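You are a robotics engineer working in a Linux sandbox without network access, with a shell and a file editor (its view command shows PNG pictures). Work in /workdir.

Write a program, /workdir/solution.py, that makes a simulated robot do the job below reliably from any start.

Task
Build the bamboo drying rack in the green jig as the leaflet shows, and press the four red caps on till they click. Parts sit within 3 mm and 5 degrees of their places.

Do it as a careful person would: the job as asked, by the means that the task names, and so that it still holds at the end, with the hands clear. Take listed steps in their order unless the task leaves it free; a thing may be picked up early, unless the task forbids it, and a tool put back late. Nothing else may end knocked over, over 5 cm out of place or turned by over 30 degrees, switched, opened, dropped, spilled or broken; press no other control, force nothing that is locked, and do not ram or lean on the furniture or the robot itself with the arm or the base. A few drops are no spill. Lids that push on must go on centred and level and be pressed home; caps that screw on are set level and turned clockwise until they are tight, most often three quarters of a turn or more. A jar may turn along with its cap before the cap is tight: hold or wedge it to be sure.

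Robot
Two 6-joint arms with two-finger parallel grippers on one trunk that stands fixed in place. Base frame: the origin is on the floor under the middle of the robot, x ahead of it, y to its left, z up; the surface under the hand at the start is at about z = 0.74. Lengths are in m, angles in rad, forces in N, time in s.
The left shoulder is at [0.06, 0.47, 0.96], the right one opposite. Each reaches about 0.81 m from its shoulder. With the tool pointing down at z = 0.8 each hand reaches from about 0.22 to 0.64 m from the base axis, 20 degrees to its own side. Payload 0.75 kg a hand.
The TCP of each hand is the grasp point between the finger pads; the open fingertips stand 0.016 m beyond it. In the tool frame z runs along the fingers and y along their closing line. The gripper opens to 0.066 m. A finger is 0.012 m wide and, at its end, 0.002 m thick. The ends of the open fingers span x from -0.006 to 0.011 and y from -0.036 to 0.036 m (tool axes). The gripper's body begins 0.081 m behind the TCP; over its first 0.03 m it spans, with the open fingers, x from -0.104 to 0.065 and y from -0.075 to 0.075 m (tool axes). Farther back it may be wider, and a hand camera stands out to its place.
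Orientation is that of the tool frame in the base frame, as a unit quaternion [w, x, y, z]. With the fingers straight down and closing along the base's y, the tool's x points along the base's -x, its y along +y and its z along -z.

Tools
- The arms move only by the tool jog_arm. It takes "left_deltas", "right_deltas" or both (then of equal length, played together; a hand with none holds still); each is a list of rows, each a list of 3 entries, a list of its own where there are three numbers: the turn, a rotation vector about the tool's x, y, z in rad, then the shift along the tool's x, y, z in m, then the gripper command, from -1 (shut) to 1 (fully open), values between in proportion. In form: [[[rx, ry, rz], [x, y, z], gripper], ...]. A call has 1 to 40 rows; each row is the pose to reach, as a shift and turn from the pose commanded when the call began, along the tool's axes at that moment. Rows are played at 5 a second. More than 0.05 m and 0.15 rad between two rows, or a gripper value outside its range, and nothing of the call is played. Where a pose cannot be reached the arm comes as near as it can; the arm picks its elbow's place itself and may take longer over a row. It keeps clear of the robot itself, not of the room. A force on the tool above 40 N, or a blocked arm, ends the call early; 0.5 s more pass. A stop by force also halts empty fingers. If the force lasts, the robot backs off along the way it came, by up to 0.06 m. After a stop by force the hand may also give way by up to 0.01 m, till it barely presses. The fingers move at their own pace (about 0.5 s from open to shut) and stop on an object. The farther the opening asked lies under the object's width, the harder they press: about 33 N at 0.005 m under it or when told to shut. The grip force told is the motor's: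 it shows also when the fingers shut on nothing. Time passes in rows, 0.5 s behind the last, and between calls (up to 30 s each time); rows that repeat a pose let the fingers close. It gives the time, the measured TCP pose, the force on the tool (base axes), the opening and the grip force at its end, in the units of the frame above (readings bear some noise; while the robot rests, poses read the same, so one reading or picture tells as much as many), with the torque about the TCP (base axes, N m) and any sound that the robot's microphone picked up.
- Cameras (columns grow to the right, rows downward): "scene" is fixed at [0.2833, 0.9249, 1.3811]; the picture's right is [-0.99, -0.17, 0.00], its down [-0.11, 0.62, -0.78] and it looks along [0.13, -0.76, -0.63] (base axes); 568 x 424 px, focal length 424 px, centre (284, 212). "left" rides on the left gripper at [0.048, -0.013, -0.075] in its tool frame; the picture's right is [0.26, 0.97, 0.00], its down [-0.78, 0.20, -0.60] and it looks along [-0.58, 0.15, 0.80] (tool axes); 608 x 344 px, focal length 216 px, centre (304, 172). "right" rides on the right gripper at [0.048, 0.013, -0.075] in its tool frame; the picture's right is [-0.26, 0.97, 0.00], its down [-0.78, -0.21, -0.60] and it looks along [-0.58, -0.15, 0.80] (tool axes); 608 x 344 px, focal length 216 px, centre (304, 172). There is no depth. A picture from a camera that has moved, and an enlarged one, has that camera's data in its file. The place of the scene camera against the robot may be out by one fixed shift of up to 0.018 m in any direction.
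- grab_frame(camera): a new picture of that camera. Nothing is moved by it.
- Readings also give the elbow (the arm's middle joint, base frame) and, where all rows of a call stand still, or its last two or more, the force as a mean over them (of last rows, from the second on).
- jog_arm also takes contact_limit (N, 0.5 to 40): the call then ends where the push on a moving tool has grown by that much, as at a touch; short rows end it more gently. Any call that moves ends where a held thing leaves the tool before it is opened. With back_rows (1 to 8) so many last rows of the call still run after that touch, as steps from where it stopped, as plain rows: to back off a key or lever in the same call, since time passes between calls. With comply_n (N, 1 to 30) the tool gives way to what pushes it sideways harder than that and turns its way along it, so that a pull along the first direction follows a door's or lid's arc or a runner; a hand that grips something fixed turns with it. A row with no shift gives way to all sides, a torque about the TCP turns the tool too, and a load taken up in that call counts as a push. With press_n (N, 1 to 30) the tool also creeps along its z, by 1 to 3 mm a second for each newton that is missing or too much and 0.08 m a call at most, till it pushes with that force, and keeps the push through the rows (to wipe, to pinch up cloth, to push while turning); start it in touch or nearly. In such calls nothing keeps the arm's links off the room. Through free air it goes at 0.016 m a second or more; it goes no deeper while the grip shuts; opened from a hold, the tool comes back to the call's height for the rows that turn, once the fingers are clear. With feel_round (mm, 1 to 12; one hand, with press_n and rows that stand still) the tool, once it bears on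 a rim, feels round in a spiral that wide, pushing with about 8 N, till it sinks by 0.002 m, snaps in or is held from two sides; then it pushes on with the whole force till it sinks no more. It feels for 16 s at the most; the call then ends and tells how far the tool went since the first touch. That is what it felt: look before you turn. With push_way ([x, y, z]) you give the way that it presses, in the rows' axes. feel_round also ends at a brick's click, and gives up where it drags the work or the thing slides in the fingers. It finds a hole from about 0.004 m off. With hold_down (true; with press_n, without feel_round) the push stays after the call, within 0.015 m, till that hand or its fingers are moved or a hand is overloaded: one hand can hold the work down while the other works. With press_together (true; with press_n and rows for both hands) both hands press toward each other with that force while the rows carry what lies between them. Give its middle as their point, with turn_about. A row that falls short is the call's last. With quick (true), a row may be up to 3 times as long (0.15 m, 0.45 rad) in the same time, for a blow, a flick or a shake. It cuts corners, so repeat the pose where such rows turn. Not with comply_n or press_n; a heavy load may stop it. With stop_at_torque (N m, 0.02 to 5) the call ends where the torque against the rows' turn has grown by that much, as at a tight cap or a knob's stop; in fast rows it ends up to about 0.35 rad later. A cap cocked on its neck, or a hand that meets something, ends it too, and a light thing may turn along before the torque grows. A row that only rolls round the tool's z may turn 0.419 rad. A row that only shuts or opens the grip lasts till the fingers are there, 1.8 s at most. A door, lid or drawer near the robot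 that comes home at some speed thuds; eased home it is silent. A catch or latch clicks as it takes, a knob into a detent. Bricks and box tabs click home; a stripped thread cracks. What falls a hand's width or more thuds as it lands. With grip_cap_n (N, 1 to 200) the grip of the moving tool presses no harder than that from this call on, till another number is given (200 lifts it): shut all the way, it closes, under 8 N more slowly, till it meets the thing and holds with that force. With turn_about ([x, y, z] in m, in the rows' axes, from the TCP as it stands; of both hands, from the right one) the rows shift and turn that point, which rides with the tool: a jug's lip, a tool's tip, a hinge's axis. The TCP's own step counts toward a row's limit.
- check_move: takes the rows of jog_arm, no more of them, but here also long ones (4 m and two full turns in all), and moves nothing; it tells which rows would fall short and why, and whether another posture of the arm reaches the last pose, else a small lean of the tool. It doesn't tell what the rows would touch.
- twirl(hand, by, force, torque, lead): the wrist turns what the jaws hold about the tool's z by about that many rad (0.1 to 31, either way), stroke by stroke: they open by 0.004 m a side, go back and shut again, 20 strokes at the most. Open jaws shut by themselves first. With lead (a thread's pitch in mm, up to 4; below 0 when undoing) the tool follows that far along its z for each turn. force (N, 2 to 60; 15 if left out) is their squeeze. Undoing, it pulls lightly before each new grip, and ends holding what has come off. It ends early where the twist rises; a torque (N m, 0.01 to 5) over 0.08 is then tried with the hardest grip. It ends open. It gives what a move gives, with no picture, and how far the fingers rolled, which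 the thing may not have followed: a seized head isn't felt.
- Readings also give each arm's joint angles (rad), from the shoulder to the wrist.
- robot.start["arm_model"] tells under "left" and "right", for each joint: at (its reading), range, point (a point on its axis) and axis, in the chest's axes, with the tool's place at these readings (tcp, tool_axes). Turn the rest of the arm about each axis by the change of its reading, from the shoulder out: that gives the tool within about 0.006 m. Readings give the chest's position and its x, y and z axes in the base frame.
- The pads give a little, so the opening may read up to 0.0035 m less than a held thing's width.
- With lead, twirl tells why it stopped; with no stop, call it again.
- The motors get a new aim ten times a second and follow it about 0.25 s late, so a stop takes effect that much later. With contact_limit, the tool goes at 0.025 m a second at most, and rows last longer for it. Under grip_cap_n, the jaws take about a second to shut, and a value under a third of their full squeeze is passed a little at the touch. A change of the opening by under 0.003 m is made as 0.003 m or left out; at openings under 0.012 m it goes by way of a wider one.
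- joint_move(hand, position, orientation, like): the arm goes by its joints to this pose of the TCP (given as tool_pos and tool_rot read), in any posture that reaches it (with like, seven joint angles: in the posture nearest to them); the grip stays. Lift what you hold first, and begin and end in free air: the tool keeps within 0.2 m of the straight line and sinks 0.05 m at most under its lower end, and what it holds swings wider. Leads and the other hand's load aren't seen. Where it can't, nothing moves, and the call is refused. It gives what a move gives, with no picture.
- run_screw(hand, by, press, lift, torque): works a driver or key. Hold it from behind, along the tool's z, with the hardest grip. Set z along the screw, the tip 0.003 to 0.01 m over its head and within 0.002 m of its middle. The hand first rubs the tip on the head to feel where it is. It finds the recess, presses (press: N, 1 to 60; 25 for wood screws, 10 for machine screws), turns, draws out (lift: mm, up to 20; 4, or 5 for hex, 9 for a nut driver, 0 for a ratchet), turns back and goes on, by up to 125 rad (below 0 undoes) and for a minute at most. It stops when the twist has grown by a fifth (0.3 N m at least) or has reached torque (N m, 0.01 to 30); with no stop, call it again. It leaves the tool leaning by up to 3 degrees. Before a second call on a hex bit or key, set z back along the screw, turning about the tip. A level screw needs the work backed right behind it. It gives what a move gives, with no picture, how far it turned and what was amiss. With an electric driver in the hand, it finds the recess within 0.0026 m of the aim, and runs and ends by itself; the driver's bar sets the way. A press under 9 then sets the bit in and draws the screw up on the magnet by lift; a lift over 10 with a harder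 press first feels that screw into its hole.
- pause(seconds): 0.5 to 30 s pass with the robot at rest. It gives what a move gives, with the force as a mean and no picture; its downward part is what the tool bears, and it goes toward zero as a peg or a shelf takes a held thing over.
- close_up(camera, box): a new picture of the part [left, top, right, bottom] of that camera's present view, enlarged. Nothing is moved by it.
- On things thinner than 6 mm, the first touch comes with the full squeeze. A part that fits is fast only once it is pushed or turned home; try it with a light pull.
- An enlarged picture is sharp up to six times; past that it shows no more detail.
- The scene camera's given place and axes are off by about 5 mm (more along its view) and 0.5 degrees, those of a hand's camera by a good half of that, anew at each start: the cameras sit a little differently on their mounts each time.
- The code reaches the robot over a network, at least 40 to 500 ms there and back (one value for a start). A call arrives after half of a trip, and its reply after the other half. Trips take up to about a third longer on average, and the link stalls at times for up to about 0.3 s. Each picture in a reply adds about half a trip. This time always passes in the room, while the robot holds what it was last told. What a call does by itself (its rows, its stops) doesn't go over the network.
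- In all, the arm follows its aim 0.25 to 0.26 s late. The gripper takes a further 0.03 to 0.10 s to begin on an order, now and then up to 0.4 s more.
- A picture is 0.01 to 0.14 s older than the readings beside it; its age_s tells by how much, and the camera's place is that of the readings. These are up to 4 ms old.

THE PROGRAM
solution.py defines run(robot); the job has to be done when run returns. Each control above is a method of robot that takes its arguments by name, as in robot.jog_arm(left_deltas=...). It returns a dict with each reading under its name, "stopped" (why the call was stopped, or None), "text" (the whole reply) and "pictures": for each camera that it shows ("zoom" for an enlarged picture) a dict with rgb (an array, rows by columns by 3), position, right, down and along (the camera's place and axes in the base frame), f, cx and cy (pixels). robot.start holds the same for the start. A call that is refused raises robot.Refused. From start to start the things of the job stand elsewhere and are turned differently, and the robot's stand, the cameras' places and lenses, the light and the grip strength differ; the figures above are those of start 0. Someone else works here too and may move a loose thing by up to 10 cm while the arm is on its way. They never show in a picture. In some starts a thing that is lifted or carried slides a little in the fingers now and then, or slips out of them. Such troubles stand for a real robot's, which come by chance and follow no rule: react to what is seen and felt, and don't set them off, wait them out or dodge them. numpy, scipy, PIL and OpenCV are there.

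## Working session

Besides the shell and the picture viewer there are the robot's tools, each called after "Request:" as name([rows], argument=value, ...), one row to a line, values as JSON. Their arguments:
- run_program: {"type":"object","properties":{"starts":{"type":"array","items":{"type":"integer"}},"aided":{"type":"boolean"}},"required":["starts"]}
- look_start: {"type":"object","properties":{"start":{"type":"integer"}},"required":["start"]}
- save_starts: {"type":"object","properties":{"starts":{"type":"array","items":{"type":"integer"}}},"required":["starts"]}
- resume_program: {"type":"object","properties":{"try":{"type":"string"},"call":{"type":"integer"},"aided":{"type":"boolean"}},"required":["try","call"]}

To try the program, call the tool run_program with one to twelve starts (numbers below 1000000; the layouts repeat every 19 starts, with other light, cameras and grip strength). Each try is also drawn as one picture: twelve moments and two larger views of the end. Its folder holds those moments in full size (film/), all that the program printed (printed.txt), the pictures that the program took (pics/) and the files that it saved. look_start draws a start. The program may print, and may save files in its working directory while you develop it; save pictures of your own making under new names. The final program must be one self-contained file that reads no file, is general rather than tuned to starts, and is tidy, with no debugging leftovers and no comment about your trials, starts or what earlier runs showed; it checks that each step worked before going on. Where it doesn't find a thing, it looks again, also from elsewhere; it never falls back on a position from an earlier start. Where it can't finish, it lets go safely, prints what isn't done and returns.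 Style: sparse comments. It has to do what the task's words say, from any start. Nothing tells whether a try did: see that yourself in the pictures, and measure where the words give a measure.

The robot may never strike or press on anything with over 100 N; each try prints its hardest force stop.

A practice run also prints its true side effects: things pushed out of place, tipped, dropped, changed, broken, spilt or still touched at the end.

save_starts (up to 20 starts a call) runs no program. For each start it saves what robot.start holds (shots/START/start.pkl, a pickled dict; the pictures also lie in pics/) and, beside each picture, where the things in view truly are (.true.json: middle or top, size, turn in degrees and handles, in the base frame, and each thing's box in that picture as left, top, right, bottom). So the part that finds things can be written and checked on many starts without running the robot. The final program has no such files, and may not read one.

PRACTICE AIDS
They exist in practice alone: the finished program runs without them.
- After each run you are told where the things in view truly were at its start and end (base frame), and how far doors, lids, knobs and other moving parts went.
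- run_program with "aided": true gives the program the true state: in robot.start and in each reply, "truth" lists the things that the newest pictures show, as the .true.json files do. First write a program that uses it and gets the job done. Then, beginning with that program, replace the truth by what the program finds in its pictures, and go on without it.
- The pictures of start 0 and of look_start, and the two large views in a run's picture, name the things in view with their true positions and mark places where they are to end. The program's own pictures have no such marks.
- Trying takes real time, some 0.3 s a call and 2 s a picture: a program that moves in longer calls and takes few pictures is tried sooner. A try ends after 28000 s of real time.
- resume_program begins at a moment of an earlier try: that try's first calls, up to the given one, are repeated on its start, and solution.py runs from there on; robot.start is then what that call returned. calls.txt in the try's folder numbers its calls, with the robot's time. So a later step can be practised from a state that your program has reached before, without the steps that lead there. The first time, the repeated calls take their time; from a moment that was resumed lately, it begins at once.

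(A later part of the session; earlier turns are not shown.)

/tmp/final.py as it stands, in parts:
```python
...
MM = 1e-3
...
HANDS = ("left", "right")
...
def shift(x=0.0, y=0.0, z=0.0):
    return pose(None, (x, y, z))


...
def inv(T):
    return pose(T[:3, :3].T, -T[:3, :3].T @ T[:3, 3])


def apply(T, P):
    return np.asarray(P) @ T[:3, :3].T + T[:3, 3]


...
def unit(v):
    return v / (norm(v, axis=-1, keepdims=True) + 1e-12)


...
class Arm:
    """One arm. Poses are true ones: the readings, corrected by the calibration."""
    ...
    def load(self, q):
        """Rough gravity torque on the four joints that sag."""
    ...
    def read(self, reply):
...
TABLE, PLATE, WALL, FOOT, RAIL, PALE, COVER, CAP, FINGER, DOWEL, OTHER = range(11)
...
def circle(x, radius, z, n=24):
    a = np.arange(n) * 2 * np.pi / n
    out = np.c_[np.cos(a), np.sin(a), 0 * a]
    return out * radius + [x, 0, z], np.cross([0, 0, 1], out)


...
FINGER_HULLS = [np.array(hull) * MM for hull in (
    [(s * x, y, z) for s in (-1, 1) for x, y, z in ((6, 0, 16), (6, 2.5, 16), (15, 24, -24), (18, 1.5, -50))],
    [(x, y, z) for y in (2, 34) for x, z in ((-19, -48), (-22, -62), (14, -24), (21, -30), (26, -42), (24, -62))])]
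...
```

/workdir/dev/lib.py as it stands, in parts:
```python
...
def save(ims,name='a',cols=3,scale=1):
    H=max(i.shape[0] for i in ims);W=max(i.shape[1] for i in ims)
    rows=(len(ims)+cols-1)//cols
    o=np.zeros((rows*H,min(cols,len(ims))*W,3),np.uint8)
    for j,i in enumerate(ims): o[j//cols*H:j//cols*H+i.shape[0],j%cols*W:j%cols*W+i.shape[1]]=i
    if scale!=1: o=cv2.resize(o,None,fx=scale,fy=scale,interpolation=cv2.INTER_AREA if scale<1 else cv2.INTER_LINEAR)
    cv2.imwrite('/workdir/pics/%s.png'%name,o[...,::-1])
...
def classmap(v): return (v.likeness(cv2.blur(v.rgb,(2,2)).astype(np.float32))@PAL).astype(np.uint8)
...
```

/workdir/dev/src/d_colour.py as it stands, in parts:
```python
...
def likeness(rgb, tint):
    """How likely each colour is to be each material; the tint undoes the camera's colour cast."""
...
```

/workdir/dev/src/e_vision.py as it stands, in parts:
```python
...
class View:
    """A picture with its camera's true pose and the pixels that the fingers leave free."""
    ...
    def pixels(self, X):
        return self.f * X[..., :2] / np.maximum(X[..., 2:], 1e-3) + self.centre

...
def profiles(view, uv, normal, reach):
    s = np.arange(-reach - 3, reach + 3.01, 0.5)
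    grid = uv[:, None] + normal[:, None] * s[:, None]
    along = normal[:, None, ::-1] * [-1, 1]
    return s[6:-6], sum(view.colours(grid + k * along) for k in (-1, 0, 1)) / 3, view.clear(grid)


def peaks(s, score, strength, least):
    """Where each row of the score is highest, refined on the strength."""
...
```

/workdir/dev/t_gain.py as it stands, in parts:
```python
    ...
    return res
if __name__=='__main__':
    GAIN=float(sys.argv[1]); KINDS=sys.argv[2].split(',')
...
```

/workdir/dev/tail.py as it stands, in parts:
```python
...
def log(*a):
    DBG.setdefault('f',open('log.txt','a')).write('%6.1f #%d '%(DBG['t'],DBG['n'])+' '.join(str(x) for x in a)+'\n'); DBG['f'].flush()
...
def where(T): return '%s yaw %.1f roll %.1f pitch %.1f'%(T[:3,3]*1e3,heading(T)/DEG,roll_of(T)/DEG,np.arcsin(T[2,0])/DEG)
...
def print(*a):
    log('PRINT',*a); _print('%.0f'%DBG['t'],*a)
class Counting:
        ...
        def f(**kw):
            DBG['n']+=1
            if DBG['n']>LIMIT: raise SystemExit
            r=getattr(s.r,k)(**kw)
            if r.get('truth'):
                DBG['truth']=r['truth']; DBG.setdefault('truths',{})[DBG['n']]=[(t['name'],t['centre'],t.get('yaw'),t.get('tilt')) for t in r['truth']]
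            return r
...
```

```bash
cd /workdir; cat dev/src/c_shapes.py | sed -n 1,200p | grep -n "FINGER_HULLS" -A8; cat dev/src/e_world.py
```

```text
161:FINGER_HULLS = [np.array(hull) * MM for hull in (
162-    [(s * x, y, z) for s in (-1, 1) for x, y, z in ((6, 0, 16), (6, 2.5, 16), (15, 24, -24), (18, 1.5, -50))],
163-    [(x, y, z) for y in (2, 34) for x, z in ((-19, -48), (-22, -62), (14, -24), (21, -30), (26, -42), (24, -62))])]
164-


# ---------------------------------------------------------------- parts

class Part:
    def __init__(self, kind, T):
        self.kind, self.shape, self.T = kind, SHAPES[kind], T
        self.seat = None

    @property
    def placed(self):
        return self.seat is not None

    @property
    def middle(self):
        return apply(self.T, [0, 0, self.shape.height / 2])


def crest(shape, T):
    """Points along the face that is up."""
    if not quarters(T):
        return shape.core
    return shape.core * [1, 0, 0] + [0, 0, 0.004] + T[2, :3] * [0, shape.bounds[1, 1] - MM, 0.003]


def resemblance(views, points, material, thing, others):
    """How many of a thing's points of that material the views show, and how well their colour fits each material."""
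    P = apply(thing[1], points)
    shown, total = np.zeros(len(P)), np.zeros(OTHER + 1)
    for view in views:
        uv = view.project(P)
        depth, face = view.cast(uv, [thing])
        seen = view.shows(P) & (face == material) & (depth <= view.cast(uv, others)[0])
        total += view.likeness(view.colours(uv[None])[0])[seen].sum(0)
        shown += seen
    total[RAIL] += 0.6 * total[PALE]
    return (shown > 0).mean(), total / max(shown.sum(), 1)


def lengthwise(views, shape, T, others):
    """By how much the shape has to slide along itself for the colours to fit best."""
    points, material = (shape.pegs, DOWEL) if len(shape.pegs) else (crest(shape, T), shape.material)
    steps = np.arange(-25, 26) * 2 * MM
    P, score = apply(T, points + steps[:, None, None] * [1, 0, 0]), -20 * np.abs(steps)
    for view in views:
        uv, depth = view.project(P), apply(inv(view.T), P)[..., 2]
        in_front = view.cast(uv.reshape(-1, 2), others)[0].reshape(depth.shape) > depth - 2 * MM
        score += (view.shows(P) * in_front * (view.likeness(view.colours(uv))[..., material] - 0.3)).sum(1)
    return steps[score.argmax()]


def hollow(views, T):
    """Whether the end that should be a cap's top shows the hole."""
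    for view in views:
        if unit(view.T[:3, 3] - T[:3, 3]) @ T[:3, 2] > 0.2 and view.shows(apply(T, [0, 0, 0.018])):
            rings = apply(T, [circle(0, radius, 0.018)[0] for radius in (0.002, 0.006)])
            inner, outer = np.median(view.colours(view.project(rings))[..., 0], axis=1)
            trace("hollow", inner, outer)
            if inner < 0.7 * outer:
                return True
    return False


def best_views(views, shape, T, count):
    """Views that show the shape large, from above and from different sides."""
    P = apply(T, shape.core)
    sights = unit(np.array([view.T[:3, 3] - T[:3, 3] for view in views]))
    worth = np.array([view.shows(P) * np.sqrt(view.f) / norm(view.T[:3, 3] - T[:3, 3]) for view in views])
    worth *= sights[:, 2:] ** 4
    chosen, covered = [], np.zeros(len(P))
    while len(chosen) < count and worth.any():
        i = int((np.sqrt(covered + worth) - np.sqrt(covered)).sum(1).argmax())
        chosen.append(views[i])
        covered += worth[i]
        worth *= np.minimum(norm(sights - sights[i], axis=1, keepdims=True) / 0.3 + 0.02, 1) ** 2
        worth[i] = 0
    return chosen


def nearby(things, T, radius=0.3):
    return [(shape, S) for shape, S in things if norm(S[:2, 3] - T[:2, 3]) < radius]


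def loose_spread(kind, height):
    if kind == "cap":
        return np.array([0.01, 0.01, height, 1e-3, 1e-3, 0.5])
    roll = 0.3 if kind in THIN else 0.1 if kind == "foot" else 5 * height
    return np.array([0.015, 0.01, height, roll, 8 * height, 0.06])


def as_it_lies(spread, T):
    return spread[[0, 2, 1, 3, 5, 4]] if quarters(T) % 2 else spread


def stands_out(views, shape, T, others):
    """False where it is as bright beside the part as on it, as on a sheet of paper."""
    for side in (-1, 1):
        ratios = []
        for view in best_views(views, shape, T, 3):
            on = view.project(apply(T, crest(shape, T)))
            beside = view.project(apply(lying(T, shape, 0), shape.core * [1, 0, 1] + [0, side * 0.019, 0]))
            use = view.clear(on) & view.clear(beside) & (view.cast(beside, others + [(shape, T)])[1] == TABLE)
            light = view.colours(np.array([on, beside]))[:, use, 1] + 1
            ratios += list(light[1] / light[0])
        if len(ratios) > 10 and np.median(ratios) > 0.85:
            return False
    return True


def best_fit(kind, guess, views, others, slack, height):
    """Tries the part as guessed, then slid along, leaning and tipped over."""
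    shape, spread = SHAPES[kind], loose_spread(kind, height)
    level = np.minimum(spread, [1, 1, 1, 0.01, 0.003, 1])

    def better(best, T, spread, roll=0.0, gain=0.03, kept=0.8, reaches=(9, 5, 2.5, 1.5)):
        if best and best.share + gain > 0.97:
            return best
        fit = Fit(shape, T, views, as_it_lies(spread, T), others, reaches, rolled(T, shape, roll), slack)
        return fit if not best or fit.share > best.share + gain and fit.support > kept * best.support else best

    guess = lying(guess, shape, quarters(guess))
    best = better(better(None, guess, level), guess, level, reaches=(3, 1.5, 1.5))
    if kind == "cap":
        upright = lying(guess, shape, 0)
        tipped = [upright] + [lying(upright @ pose(rz(k * np.pi / 4)), shape, 1) for k in range(4)]
    else:
        slid = guess @ shift((inv(guess) @ best.T)[0, 3] + lengthwise(views, shape, best.T, others))
        if norm((slid - best.T)[:2, 3] @ guess[:2, 0]) > 3 * MM:
            best, first = better(best, slid, level, kept=0.9), best
            guess = guess if best is first else slid
        if kind == "rail":
            for slid in (best.T @ shift(-NOTCH_PITCH), best.T @ shift(NOTCH_PITCH)):
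                best = better(best, lying(slid, shape, quarters(slid)), level, kept=0.9)
        for roll in {"rail": (0,), "foot": (0, -0.3, 0.3)}.get(kind, (0, -0.7, 0.7)):
            best = better(best, guess, spread, roll)
        tipped = [lying(guess, shape, turns) for turns in ((0, 1) if kind in THIN else (0, 1, -1))
                  if turns != quarters(guess)]
    for T in tipped:
        best = better(best, T, spread, gain=0.08, kept=0.7)
    return best


def confirm(kind, guess, views, others, slack, height):
    """Fits a part near the guess, whose height is as doubtful as given; gives its pose if the views bear it out."""
    shape, others = SHAPES[kind], nearby(others, guess)
    views = best_views(views, shape, guess, 3)
    if not views:
        return None
    best = best_fit(kind, guess, views, others, slack, height)
    T = best.T
    shown, colours = resemblance(views, crest(shape, T), shape.material, (shape, T), others)
    colour = colours[shape.material]
    trace("confirm", kind, best, shown, colour)
    enough, sure = (1.35, 0.74) if kind == "rail" else (1.15, 0.8)
    good = shown > 0.5 and best.share > 0.4 and (colour + best.share > enough or best.share > sure and colour > 0.12)
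    if kind == "foot":
        pegs = resemblance(views, shape.pegs, DOWEL, (shape, T), others)[1][DOWEL]
        good = shown > 0.5 and pegs > 0.3 and best.share + pegs + min(colour, 0.4) > 1.4
    if kind == "cap" and hollow(views, T) or kind in THIN and T[2, 2] < -0.5:
        T = rolled(T, shape, np.pi)
    return T if good else None


def slid_along(view, shape, fit, others):
    """A fit somewhere else along the shape's own length that suits the view much better, or else the given one."""
    if fit.share > 0.88:
        return fit
    spread = as_it_lies(np.array([0.005, 0.0025, 0.001, 0.02, 0.005, 0.01]), fit.T)
    slid = [Fit(shape, fit.T @ shift(sign * x), [view], spread, others, (5, 2, 1.5))
            for x in np.arange(0.02, 0.105, 0.008) for sign in (-1, 1)]
    trace("slid", fit, slid)
    better = [other for other in slid if other.share > fit.share + 0.12 and other.support > fit.support]
    return max(better, key=lambda other: other.share, default=fit)


def candidates(chart, kind, table):
    shape = SHAPES[kind]
    evidence = chart.evidence(shape.material)
    if kind == "cap":
        score, turned = chart.rectangles(evidence, 0.017, 0.017, 0.022, [0])
    else:
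        score, turned = chart.rectangles(evidence, shape.length, 0.02, 0.014, np.arange(-90, 90, 3) * DEG)
    for _ in range(COUNTS[kind] + 4):
        at = np.unravel_index(score.argmax(), score.shape)
        if score[at] < (0.76 if kind == "cap" else 0.3):
            break
        T = pose(rz(turned[at]), np.r_[chart.points[at][:2], table + 0.009 * (kind in THIN)])
        trace("candidate", kind, T, score[at])
        local = np.abs(apply(inv(T), chart.points))
        score[(local[..., 0] < max(0.7 * shape.length, 0.018)) & (local[..., 1] < 0.018)] = -1
        yield T


def settled(shape, T, things):
    """The pose in which the shape comes to rest if it is let down on the things, no lower than T."""
    flat, x = pose(rz(heading(T)), T[:3, 3]), np.linspace(-0.5, 0.5, 41) * shape.length
    z = np.arange(0.001, 0.08, 0.002)
    P = apply(flat, np.stack(np.meshgrid(x, [-0.008, 0, 0.008], z, indexing="ij"), -1).reshape(-1, 3))
    solid = np.any([other.distance(apply(inv(S), P)) < 0 for other, S in things], axis=0)
    ground = (solid.reshape(len(x), 3, -1) * (z + 0.001)).max((1, 2))
    slopes = np.linspace(-0.4, 0.4, 81) * (shape.length > 0.1)
    heights = (ground - slopes[:, None] * x).max(1)
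    i = (heights + 0.005 * np.abs(slopes)).argmin()
    return flat @ pose(ry(-np.arctan(slopes[i])), (0, 0, heights[i]))


def overlap(A, B, kind):
    x, y, _ = np.abs(apply(inv(A), B[:3, 3]))
    return x < SHAPES[kind].length / 2 + 0.005 and y < 0.014


def roll_of(T):
    return np.arctan2(T[2, 1], T[2, 2])


def rolled(T, shape, angle):
    """The pose turned about the shape's own long axis."""
    return T @ shift(z=shape.height / 2) @ pose(rx(angle)) @ shift(z=-shape.height / 2)


def quarters(T):
    """By how many quarter turns about its long axis a part has tipped over."""
    roll = roll_of(T)
    return 0 if abs(roll) < 60 * DEG else 2 if abs(roll) > 135 * DEG else int(np.sign(roll))


def lying(T, shape, turns):
    """The pose in which the shape lies on the same ground, tipped over by so many quarter turns."""
    rise = (shape.bounds[1, 1] - shape.height / 2) * (turns % 2 - quarters(T) % 2)
    return shift(z=rise) @ rolled(T, shape, turns * np.pi / 2 - roll_of(T))
```

```bash
cd /workdir; cat > dev/t_yoff.py <<'E'
import re,glob,sys,numpy as np,os
for run in sorted(glob.glob('runs/0[3-9]*')):
    if not os.path.exists(run+'/log.txt'): continue
    arm=None; ys={'left':[],'right':[]}
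    for l in open(run+'/log.txt'):
        m=re.search(r'WAY \w+ (\w+) .* (left|right) cost',l)
        if m: kind,arm=m.groups()
        m=re.search(r'in_hand fit \d+ \[\s*(\S+)\s+(\S+)\s+(\S+?)\s*\] mm \[\s*(\S+)\s+(\S+)\s+(\S+?)\s*\] deg share (\S+) n (\d+)',l)
        if m and arm and kind!='cap' and float(m[7])>0.8: ys[arm].append(abs(float(m[2])))
    print(run[5:], *('%s %.1f(%d)'%(a[0],np.median(v),len(v)) if v else a[0]+' -' for a,v in ys.items()), end=' | ')
E
python dev/t_yoff.py
```

```text
030_start0 l - r - | 030_start9 l - r - | 032_start0 l - r - | 032_start9 l - r - | 033_start24 l 0.1(26) r 0.3(9) | 033_start29 l 0.8(25) r 1.9(4) | 033_start33 l 0.6(29) r 0.2(7) | 033_start34 l 0.3(30) r 0.4(1) | 035_start20 l 0.5(24) r 0.1(11) | 035_start26 l 0.2(21) r 1.4(10) | 035_start29 l 0.7(22) r 2.5(4) | 035_start34 l 0.5(33) r 0.7(1) | 036_start28 l 0.6(24) r 0.7(7) | 036_start31 l - r - | 036_start32 l 0.8(28) r 1.0(4) | 036_start35 l 0.4(28) r 0.8(5) | 040_start25 l 0.6(20) r 0.6(2) | 040_start31 l 0.6(17) r 0.9(5) | 040_start32 l 0.8(28) r 1.0(5) | 040_start36 l 0.3(37) r 0.5(1) | 041_start25 l 0.8(30) r 0.4(2) | 041_start31 l 0.5(20) r 0.6(4) | 041_start46 l 0.3(20) r 0.8(1) | 041_start52 l 0.5(24) r 0.2(5) | 042_start25 l 0.8(29) r 0.5(3) | 042_start60 l 0.2(23) r 1.1(6) | 042_start61 l 0.2(39) r 1.9(1) | 042_start62 l 1.1(23) r 1.6(9) | 043_start61 l 0.2(33) r 1.9(1) | 043_start65 l 0.9(27) r 2.1(1) | 043_start67 l 0.3(10) r 0.3(11) | 043_start71 l 0.4(24) r 1.4(5) | 043_start72 l 1.1(31) r 1.2(1) | 043_start75 l 0.2(26) r 0.8(5) | 044_start67 l 0.2(21) r 0.3(5) | 044_start76 l 1.0(23) r 1.6(2) | 044_start77 l 1.0(16) r 0.6(5) | 044_start78 l 0.3(29) r 1.4(4) | 044_start82 l 0.8(30) r 0.9(2) | 044_start86 l 1.2(27) r 3.1(4) | 044_start89 l 0.3(28) r 0.1(6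) | 044_start93 l 0.4(32) r 0.3(1) | 045_start102 l 0.3(24) r 0.1(5) | 045_start104 l 0.1(24) r 0.5(3) | 045_start106 l 1.6(28) r 1.9(4) | 045_start107 l 0.4(23) r 1.0(7) | 045_start111 l 0.4(24) r 0.6(6) | 045_start86 l 1.1(23) r 2.7(4) | 045_start89 l 0.3(27) r 0.3(4) | 045_start98 l 0.2(25) r 1.6(7) | 048_start117 l 0.4(3) r - | 048_start120 l 1.1(26) r 0.8(2) | 048_start123 l 0.8(30) r 0.3(5) | 048_start129 l 0.5(32) r 1.7(1) | 048_start134 l 0.2(28) r 1.1(11) | 048_start98 l 0.2(27) r 1.6(6) | 052_start1020 l 0.2(37) r 0.1(5) | 052_start1035 l 0.7(24) r 2.1(6) | 052_start1072 l 0.8(40) r 2.7(1) | 052_start1074 l 1.1(26) r 3.0(3) | 052_start1115 l 0.1(31) r 0.3(3) | 052_start1116 l 0.9(23) r 0.8(12) | 052_start1119 l 0.3(27) r 0.3(1) | 052_start117 l 0.2(28) r 0.2(4) | 
```

```bash
cd /workdir; cat dev/lib.py | head -50; cat > dev/t_tip.py <<'E'
exec(open('/workdir/dev/lib.py').read())
ims=[]
for s in (0,5,1003,1072):
    st=pickle.load(open(f'shots/{s}/start.pkl','rb'))
    class R: start=st
    for h in HANDS:
        arm=Arm(R,h); p=st['pictures'][h]; rgb=np.asarray(p['rgb']); c=np.array([p['cx'],p['cy']])-.5
        tip=apply(inv(arm.mount),[0,0,0.016]); uv=p['f']*tip[:2]/tip[2]+c
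        x0,y0=int(uv[0]-120),int(uv[1]-35)
        im=cv2.resize((255*(rgb[y0:y0+105,x0:x0+240]/255.)**.6).astype(np.uint8),None,fx=3,fy=3,interpolation=cv2.INTER_CUBIC)
        for side in (-1,1):
            X=apply(inv(arm.mount),(FINGER_HULLS[0]+[0,arm.gap/2,0])*[1,side,1]); w=p['f']*X[:,:2]/X[:,2:]+c
            o=cv2.convexHull((((w-[x0,y0]+.5)*3-.5)*16).astype(np.int32)); cv2.polylines(im,[o],True,(0,255,255),1,cv2.LINE_AA,4)
        ims.append(im)
save(ims,cols=2,scale=1)
E
python dev/t_tip.py
```

```text
import pickle,glob,sys,os
import numpy as np
np.set_printoptions(precision=4,suppress=True,linewidth=200)
def trace(*a): pass
_src=''.join(open(f).read() for f in sorted(glob.glob('/workdir/dev/src/*.py')))
exec(compile(_src,'src','exec'))
def load_views(path):
    d=pickle.load(open(path+'/views.pkl','rb'))
    vs=[]
    for v in d['views']:
        w=View.__new__(View); w.__dict__.update(v); w.arm=None; w.size=np.array(w.rgb.shape[1::-1]); vs.append(w)
    d['views']=vs
    return d
KIND={'dowelled foot':'foot','notched rail':'rail','green cover strip':'cover','bamboo slat':'slat','dowel cap':'cap'}
def truth_pose(t):
    k=KIND[t['name']]; h={'foot':.054}.get(k,SHAPES[k].height)
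    return k,pose(rz((t['yaw']+(90 if k=='foot' else 0))*DEG),np.array(t['centre'])-[0,0,h/2])
def save(ims,name='a',cols=3,scale=1):
    H=max(i.shape[0] for i in ims);W=max(i.shape[1] for i in ims)
    rows=(len(ims)+cols-1)//cols
    o=np.zeros((rows*H,min(cols,len(ims))*W,3),np.uint8)
    for j,i in enumerate(ims): o[j//cols*H:j//cols*H+i.shape[0],j%cols*W:j%cols*W+i.shape[1]]=i
    if scale!=1: o=cv2.resize(o,None,fx=scale,fy=scale,interpolation=cv2.INTER_AREA if scale<1 else cv2.INTER_LINEAR)
    cv2.imwrite('/workdir/pics/%s.png'%name,o[...,::-1])
class FakeArm: pass
def add_tint(d):
    for h in HANDS:
        a=FakeArm(); a.hand=h; cs=[]
        for v in d['views'][:d['n0']]:
            if v.hand==h:
                P=apply(d['jig'],[(x,y,0) for x in np.linspace(-.1,.1,12) for y in np.linspace(-.09,.09,12)])
                uv=v.project(P); cs.append(v.colours(uv[None])[0][v.clear(uv)])
        c=np.vstack(cs); a.tint=PLATE_COLOUR/np.median(c/c[:,1:2].clip(1),0)
        for v in d['views']:
            if v.hand==h: v.arm=a
PAL=np.array([(90,70,60),(0,150,150),(90,90,255),(255,90,0),(255,220,0),(255,255,255),(0,255,0),(255,0,100),(0,0,0),(0,0,0),(160,0,255)],float)
def classmap(v): return (v.likeness(cv2.blur(v.rgb,(2,2)).astype(np.float32))@PAL).astype(np.uint8)
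def overlay(view,shape,T,match=None,S=4,size=(600,340),cm=False,others=()):
    P,uv,normal,scale=visible(view,*shape.outline(apply(inv(T),view.T[:3,3])),T,[(shape,T)]+list(others))
    if not len(uv): return np.zeros((size[1],size[0],3),np.uint8)
    c=(uv.min(0)+uv.max(0))/2
    S=min(S,*(np.array(size)/(uv.max(0)-uv.min(0)+20)))
    M=np.array([[S,0,size[0]/2-S*c[0]],[0,S,size[1]/2-S*c[1]]])
    im=cv2.warpAffine(classmap(view) if cm else view.rgb,M,size,flags=cv2.INTER_CUBIC)
    for p in uv: cv2.circle(im,tuple(((M@[*p,1])*8).round().astype(int)),6,(0,255,255),-1,cv2.LINE_AA,3)
    if match is not None:
        for p in match[1]: cv2.circle(im,tuple(((M@[*p,1])*8).round().astype(int)),6,(255,0,255),-1,cv2.LINE_AA,3)
    return im
```

View /workdir/pics/a.png

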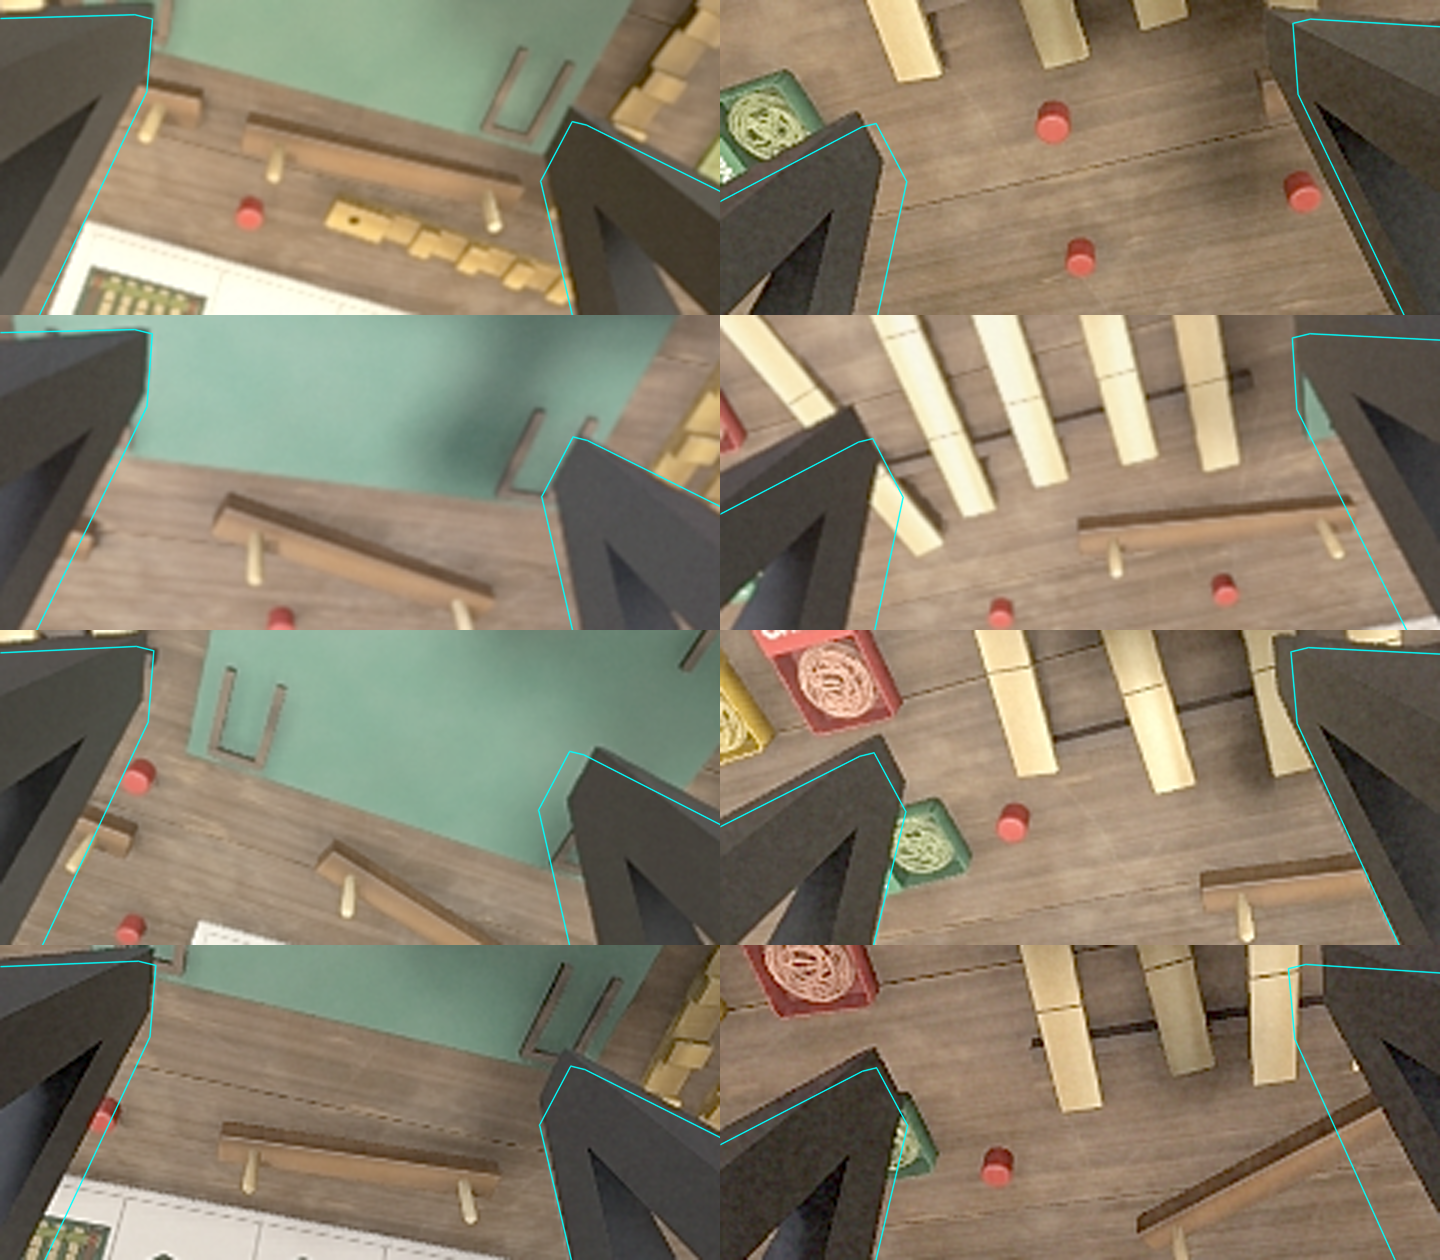

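```bash
cd /workdir; cat > dev/t_tip2.py <<'E'
exec(open('/workdir/dev/lib.py').read())
def edges(g,gap):
    w,nx,fy,fx,t0=g   # half width, near edge x at z=-4, ridge y and x at z=-4, tip thickness
    segs=np.array([((w,0,16),(-w,0,16)),((nx,0,-4),(w,0,16)),((-w,t0,16),(-fx,fy,-4))])*MM
    ts=np.linspace(.2,.8,5)
    P=np.array([a+t*(b-a) for a,b in segs for t in ts])+[0,gap/2,0]; D=np.repeat(segs[:,1]-segs[:,0],len(ts),0)
    return np.vstack([P,P*[1,-1,1]]),np.vstack([D,-D*[1,-1,1]])
def match(v,lens,P,D,reach):
    X=apply(inv(lens),P); uv=v.pixels(X)
    along=unit(v.pixels(apply(inv(lens),P+1e-2*D))-uv); n=along[:,::-1]*[-1,1]
    s,col,_=profiles(v,uv,n,int(reach*np.median(v.f/X[:,2]))+1)
    light=np.log(col[...,1]+10); st=light[:,8:-4]-light[:,4:-8]
    fing=v.likeness(col)[...,FINGER]
    at,good=peaks(s,st*fing[:,1:-11]*(1-fing[:,11:-1]),st,0.1)
    return uv+n*at[:,None],n,good
def fit(v,lens,g,reaches):
    P,D=edges(g,v.gap); d=np.zeros(3)
    for r in reaches:
        uv,n,good=match(v,shift(*d)@lens,P,D,r*MM)
        res=lambda d:(((uv-v.pixels(apply(inv(shift(*d)@lens),P)))*n).sum(1))[good]
        d=least_squares(lambda e:res(e*MM),d/MM,loss='cauchy',f_scale=r/4).x*MM
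    return d,uv,n,good,res(d)
G=np.array([6,9.6,13.2,10.5,2.5])
if __name__=='__main__':
    data=[]
    for s in list(range(19))+list(range(1000,1120)):
        st=pickle.load(open(f'shots/{s}/start.pkl','rb'))
        class R: start=st
        for h in HANDS:
            arm=Arm(R,h); v=View(st['pictures'][h],arm)
            c=np.median(v.rgb[200:260,100:140].reshape(-1,3),0)+3; v.tint=np.clip(c[1]/c*[1.03,1,.93],.8,1.25)
            d,uv,n,good,r=fit(v,arm.mount,G,(10,7,4,2,1.5))
            if good.sum()>24 and np.median(abs(r))<.6: data.append((v,arm.mount,d,uv,n,good,h))
    print(len(data)); ds=np.array([d[2] for d in data])/MM; print(ds.mean(0),ds.std(0))
    def per(g):
        out=[];ds=[];R=[]
        for v,lens,d,uv,n,good,h in data:
            P,D=edges(g,v.gap)
            res=lambda e:(((uv-v.pixels(apply(inv(shift(*e)@lens),P)))*n).sum(1))
            r=res(d); J=np.array([(res(d+1e-4*e)-r)/1e-4 for e in np.eye(3)]).T; w=good*1.
            for _ in range(3):
                e=np.linalg.lstsq(J*w[:,None],-r*w,rcond=None)[0]; w=good/np.sqrt(1+((r+J@e)/.4)**2)
            out.append((r+J@e)*w); ds.append((d+e)/MM); R.append(np.where(good,r+J@e,np.nan))
        return np.array(out),np.array(ds),np.array(R)
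    def f(g):
        o,ds,_=per(g); return np.r_[o.ravel()*.1,ds.mean(0)*2,(g-G)*.1]
    r=least_squares(f,G,diff_step=1e-3,max_nfev=8); o,ds,R=per(r.x)
    print(r.x,ds.mean(0),ds.std(0),np.nanmedian(abs(R))); print(np.nanmedian(R,0).reshape(6,5).round(2))
    for h in HANDS: print(h,ds[[d[6]==h for d in data]].mean(0))
E
python dev/t_tip2.py
```

```text
Traceback (most recent call last):
  File "/workdir/dev/t_tip2.py", line 32, in <module>
    d,uv,n,good,r=fit(v,arm.mount,G,(10,7,4,2,1.5))
                  ~~~^^^^^^^^^^^^^^^^^^^^^^^^^^^^^^
  File "/workdir/dev/t_tip2.py", line 19, in fit
    uv,n,good=match(v,shift(*d)@lens,P,D,r*MM)
              ~~~~~^^^^^^^^^^^^^^^^^^^^^^^^^^^
  File "/workdir/dev/t_tip2.py", line 11, in match
    s,col,_=profiles(v,uv,n,int(reach*np.median(v.f/X[:,2]))+1)
            ~~~~~~~~^^^^^^^^^^^^^^^^^^^^^^^^^^^^^^^^^^^^^^^^^^^
  File "src", line 653, in profiles
  File "src", line 653, in <genexpr>
  File "src", line 618, in colours
cv2.error: OpenCV(4.12.0) /io/opencv/modules/imgproc/src/imgwarp.cpp:1703: error: (-215:Assertion failed) !_map1.empty() in function 'remap'
```

```bash
cd /workdir; python - <<'E'
import re
s=open('dev/t_tip2.py').read()
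s=s.replace("n=along[:,::-1]*[-1,1]","n=along[:,::-1]*[1,-1]*SG")
s=s.replace("d=least_squares(lambda e:res(e*MM),d/MM,loss='cauchy',f_scale=r/4).x*MM","d=least_squares(lambda e:np.r_[res(e*MM),e/10],d/MM,loss='cauchy',f_scale=r/4).x*MM")
s=s.replace("G=np.array([6","SG=int(sys.argv[1]) if len(sys.argv)>1 else 1\nG=np.array([6")
open('dev/t_tip2.py','w').write(s)
E
python dev/t_tip2.py 1 2>&1 | tail -12; python dev/t_tip2.py -1 2>&1 | tail -12
```

```text
/workdir/dev/t_tip2.py:47: RuntimeWarning: Mean of empty slice.
  o,ds,_=per(g); return np.r_[o.ravel()*.1,ds.mean(0)*2,(g-G)*.1]
0
nan nan
Traceback (most recent call last):
  File "/workdir/dev/t_tip2.py", line 48, in <module>
    r=least_squares(f,G,diff_step=1e-3,max_nfev=8); o,ds,R=per(r.x)
ValueError: Residuals are not finite in the initial point.
/workdir/dev/t_tip2.py:47: RuntimeWarning: Mean of empty slice.
  o,ds,_=per(g); return np.r_[o.ravel()*.1,ds.mean(0)*2,(g-G)*.1]
0
nan nan
Traceback (most recent call last):
  File "/workdir/dev/t_tip2.py", line 48, in <module>
    r=least_squares(f,G,diff_step=1e-3,max_nfev=8); o,ds,R=per(r.x)
ValueError: Residuals are not finite in the initial point.
```

```bash
cd /workdir; cat > /tmp/x.py <<'E'
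import sys; sys.argv=['x','1']
__name__='x'
exec(open('/workdir/dev/t_tip2.py').read())
ims=[]
for s in (0,1072):
    st=pickle.load(open(f'shots/{s}/start.pkl','rb'))
    class R: start=st
    for h in HANDS:
        arm=Arm(R,h); v=View(st['pictures'][h],arm)
        c=np.median(v.rgb[200:260,100:140].reshape(-1,3),0)+3; print(c)
        P,D=edges(G,v.gap); uv0=v.pixels(apply(inv(arm.mount),P))
        uv,n,good=match(v,arm.mount,P,D,8*MM); print(good*1)
        im=cv2.resize(classmap(v),None,fx=2,fy=2,interpolation=cv2.INTER_NEAREST)
        for a,b,m in zip(uv0,uv,n): cv2.line(im,tuple((2*a).astype(int)),tuple((2*a+12*m).astype(int)),(0,255,255)); cv2.circle(im,tuple((2*b).astype(int)),2,(255,0,0),-1)
        ims.append(im[200:500,300:900])
save(ims,cols=2)
E
python /tmp/x.py
```

```text
[32. 30. 26.]
[0 0 0 0 0 0 0 0 0 0 0 0 1 0 0 0 0 0 0 0 0 0 0 0 1 0 1 1 1 1]
[38. 35. 30.]
[0 0 0 0 0 0 0 0 0 0 1 1 1 1 0 0 0 0 0 0 1 1 1 0 0 0 0 1 1 1]
[54. 56. 62.]
[0 0 0 0 0 0 0 0 0 1 0 0 0 0 0 0 0 0 0 0 1 1 1 1 1 0 1 1 1 0]
[27. 24. 21.]
[0 0 1 0 0 0 0 0 0 0 0 0 1 1 1 0 0 0 0 0 0 0 0 0 1 0 0 1 1 1]
```

View /workdir/pics/a.png

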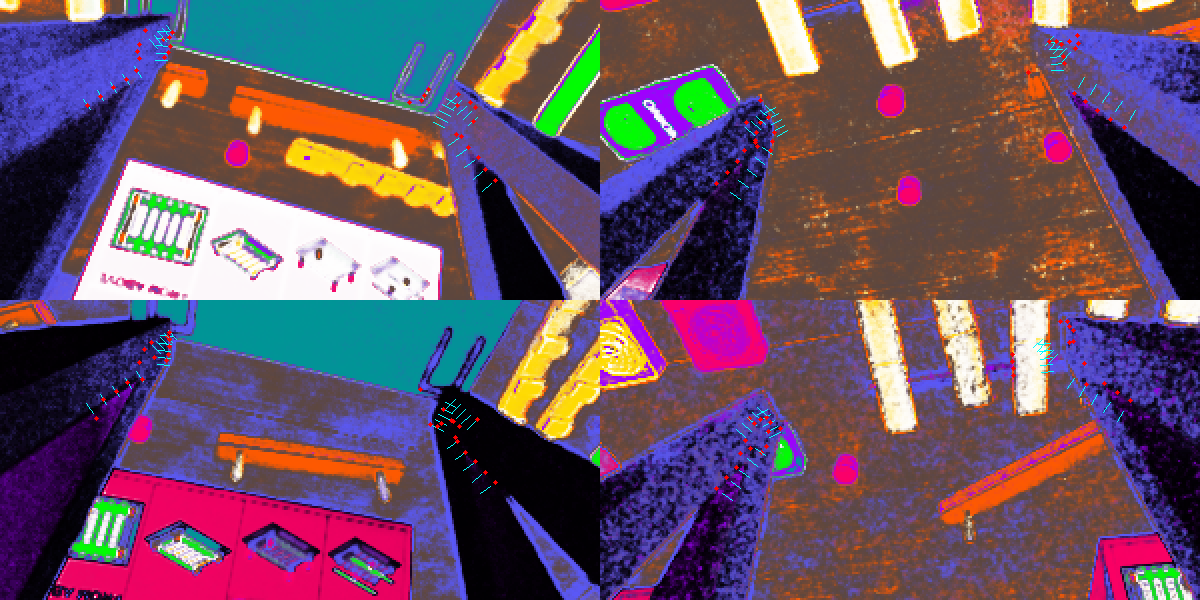

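```bash
cd /workdir; python - <<'E'
s=open('dev/t_tip2.py').read()
s=s.replace("((w,0,16),(-w,0,16)),((nx,0,-4),(w,0,16)),((-w,t0,16),(-fx,fy,-4))","((-w,0,16),(w2,0,16)),((-nx,0,-4),(-w,0,16)),((w2,t0,16),(fx,fy,-4))")
s=s.replace("w,nx,fy,fx,t0=g","w,nx,fy,fx,t0,w2=g").replace("10.5,2.5])","10.5,2.5,6])")
s=s.replace("""    fing=v.likeness(col)[...,FINGER]
    at,good=peaks(s,st*fing[:,1:-11]*(1-fing[:,11:-1]),st,0.1)""","""    dark=np.exp(2*(np.median(light[:,0])-light[:,2:-10])).clip(0,1)
    at,good=peaks(s,st*dark,st,0.15)""")
open('dev/t_tip2.py','w').write(s)
E
python dev/t_tip2.py 1 2>&1 | tail -12; python dev/t_tip2.py -1 2>&1 | tail -12
```

```text
133
[-1.6828  0.2758  0.2917] [2.5262 2.0216 2.9217]
[ 0.9459  5.5721 12.3218 11.8235  2.1524  8.1399] [-0.0294  0.314   0.2133] [2.4799 2.0099 2.8631] 0.2648808359065018
[[-0.53  0.11  0.11  0.08  0.08]
 [-0.08 -0.05 -0.04  0.04  0.18]
 [-0.01  0.01  0.02  0.02 -0.02]
 [-0.65  0.14  0.07  0.11  0.08]
 [-0.   -0.01 -0.02 -0.06  0.14]
 [ 0.08  0.07  0.07  0.09  0.05]]
left [-0.0284  0.2937  0.4629]
right [-0.0303  0.3334 -0.0253]
/workdir/dev/t_tip2.py:47: RuntimeWarning: Mean of empty slice.
  o,ds,_=per(g); return np.r_[o.ravel()*.1,ds.mean(0)*2,(g-G)*.1]
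0
nan nan
Traceback (most recent call last):
  File "/workdir/dev/t_tip2.py", line 48, in <module>
    r=least_squares(f,G,diff_step=1e-3,max_nfev=8); o,ds,R=per(r.x)
ValueError: Residuals are not finite in the initial point.
```

```bash
cd /workdir; python - <<'E'
s=open('dev/t_tip2.py').read()
s=s.replace("G=np.array([6,9.6,13.2,10.5,2.5,6])","G=np.array([0.95,5.6,12.3,11.8,2.15,8.1])")
s=s.replace("ts=np.linspace(.2,.8,5)","ts=np.linspace(.3,.8,5)").replace("np.median(abs(r))<.6","np.median(abs(r))<.8")
open('dev/t_tip2.py','w').write(s)
E
python dev/t_tip2.py 1 2>&1 | tail -12
cat > /tmp/x.py <<'E'
import sys; sys.argv=['x','1']
__name__='x'
exec(open('/workdir/dev/t_tip2.py').read())
ims=[]
for s in (0,5,1003,1072):
    st=pickle.load(open(f'shots/{s}/start.pkl','rb'))
    class R: start=st
    for h in HANDS:
        arm=Arm(R,h); v=View(st['pictures'][h],arm)
        d,uv,n,good,r=fit(v,arm.mount,G,(10,7,4,2,1.5)); P,D=edges(G,v.gap); uv0=v.pixels(apply(inv(shift(*d)@arm.mount),P))
        x0,y0=(uv0.mean(0)-[120,50]).astype(int)
        im=cv2.resize((255*(v.rgb[y0:y0+90,x0:x0+240]/255.)**.6).astype(np.uint8),None,fx=3,fy=3,interpolation=cv2.INTER_CUBIC)
        for a,b,g in zip(uv0,uv,good):
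            cv2.circle(im,tuple(((a-[x0,y0]+.5)*3).astype(int)),1,(0,255,255),-1)
            if g: cv2.circle(im,tuple(((b-[x0,y0]+.5)*3).astype(int)),1,(255,0,0),-1)
        ims.append(im)
save(ims,cols=2)
E
python /tmp/x.py
```

```text
261
[-0.0464  0.2265 -0.135 ] [2.4782 2.0232 2.9573]
[ 1.2245  5.4683 11.5676 12.1301  2.0123  8.3021] [0.0032 0.2263 0.0149] [2.47   2.0249 2.9784] 0.20500974768111524
[[ 0.07  0.07  0.06  0.08  0.06]
 [-0.44 -0.25 -0.16 -0.05  0.06]
 [-0.08 -0.03  0.   -0.01 -0.04]
 [ 0.1   0.08  0.08  0.08  0.06]
 [-0.49 -0.44 -0.25 -0.12  0.06]
 [-0.03  0.02 -0.02 -0.01 -0.03]]
left [0.225  0.2509 0.0199]
right [-0.2308  0.2003  0.0097]
```

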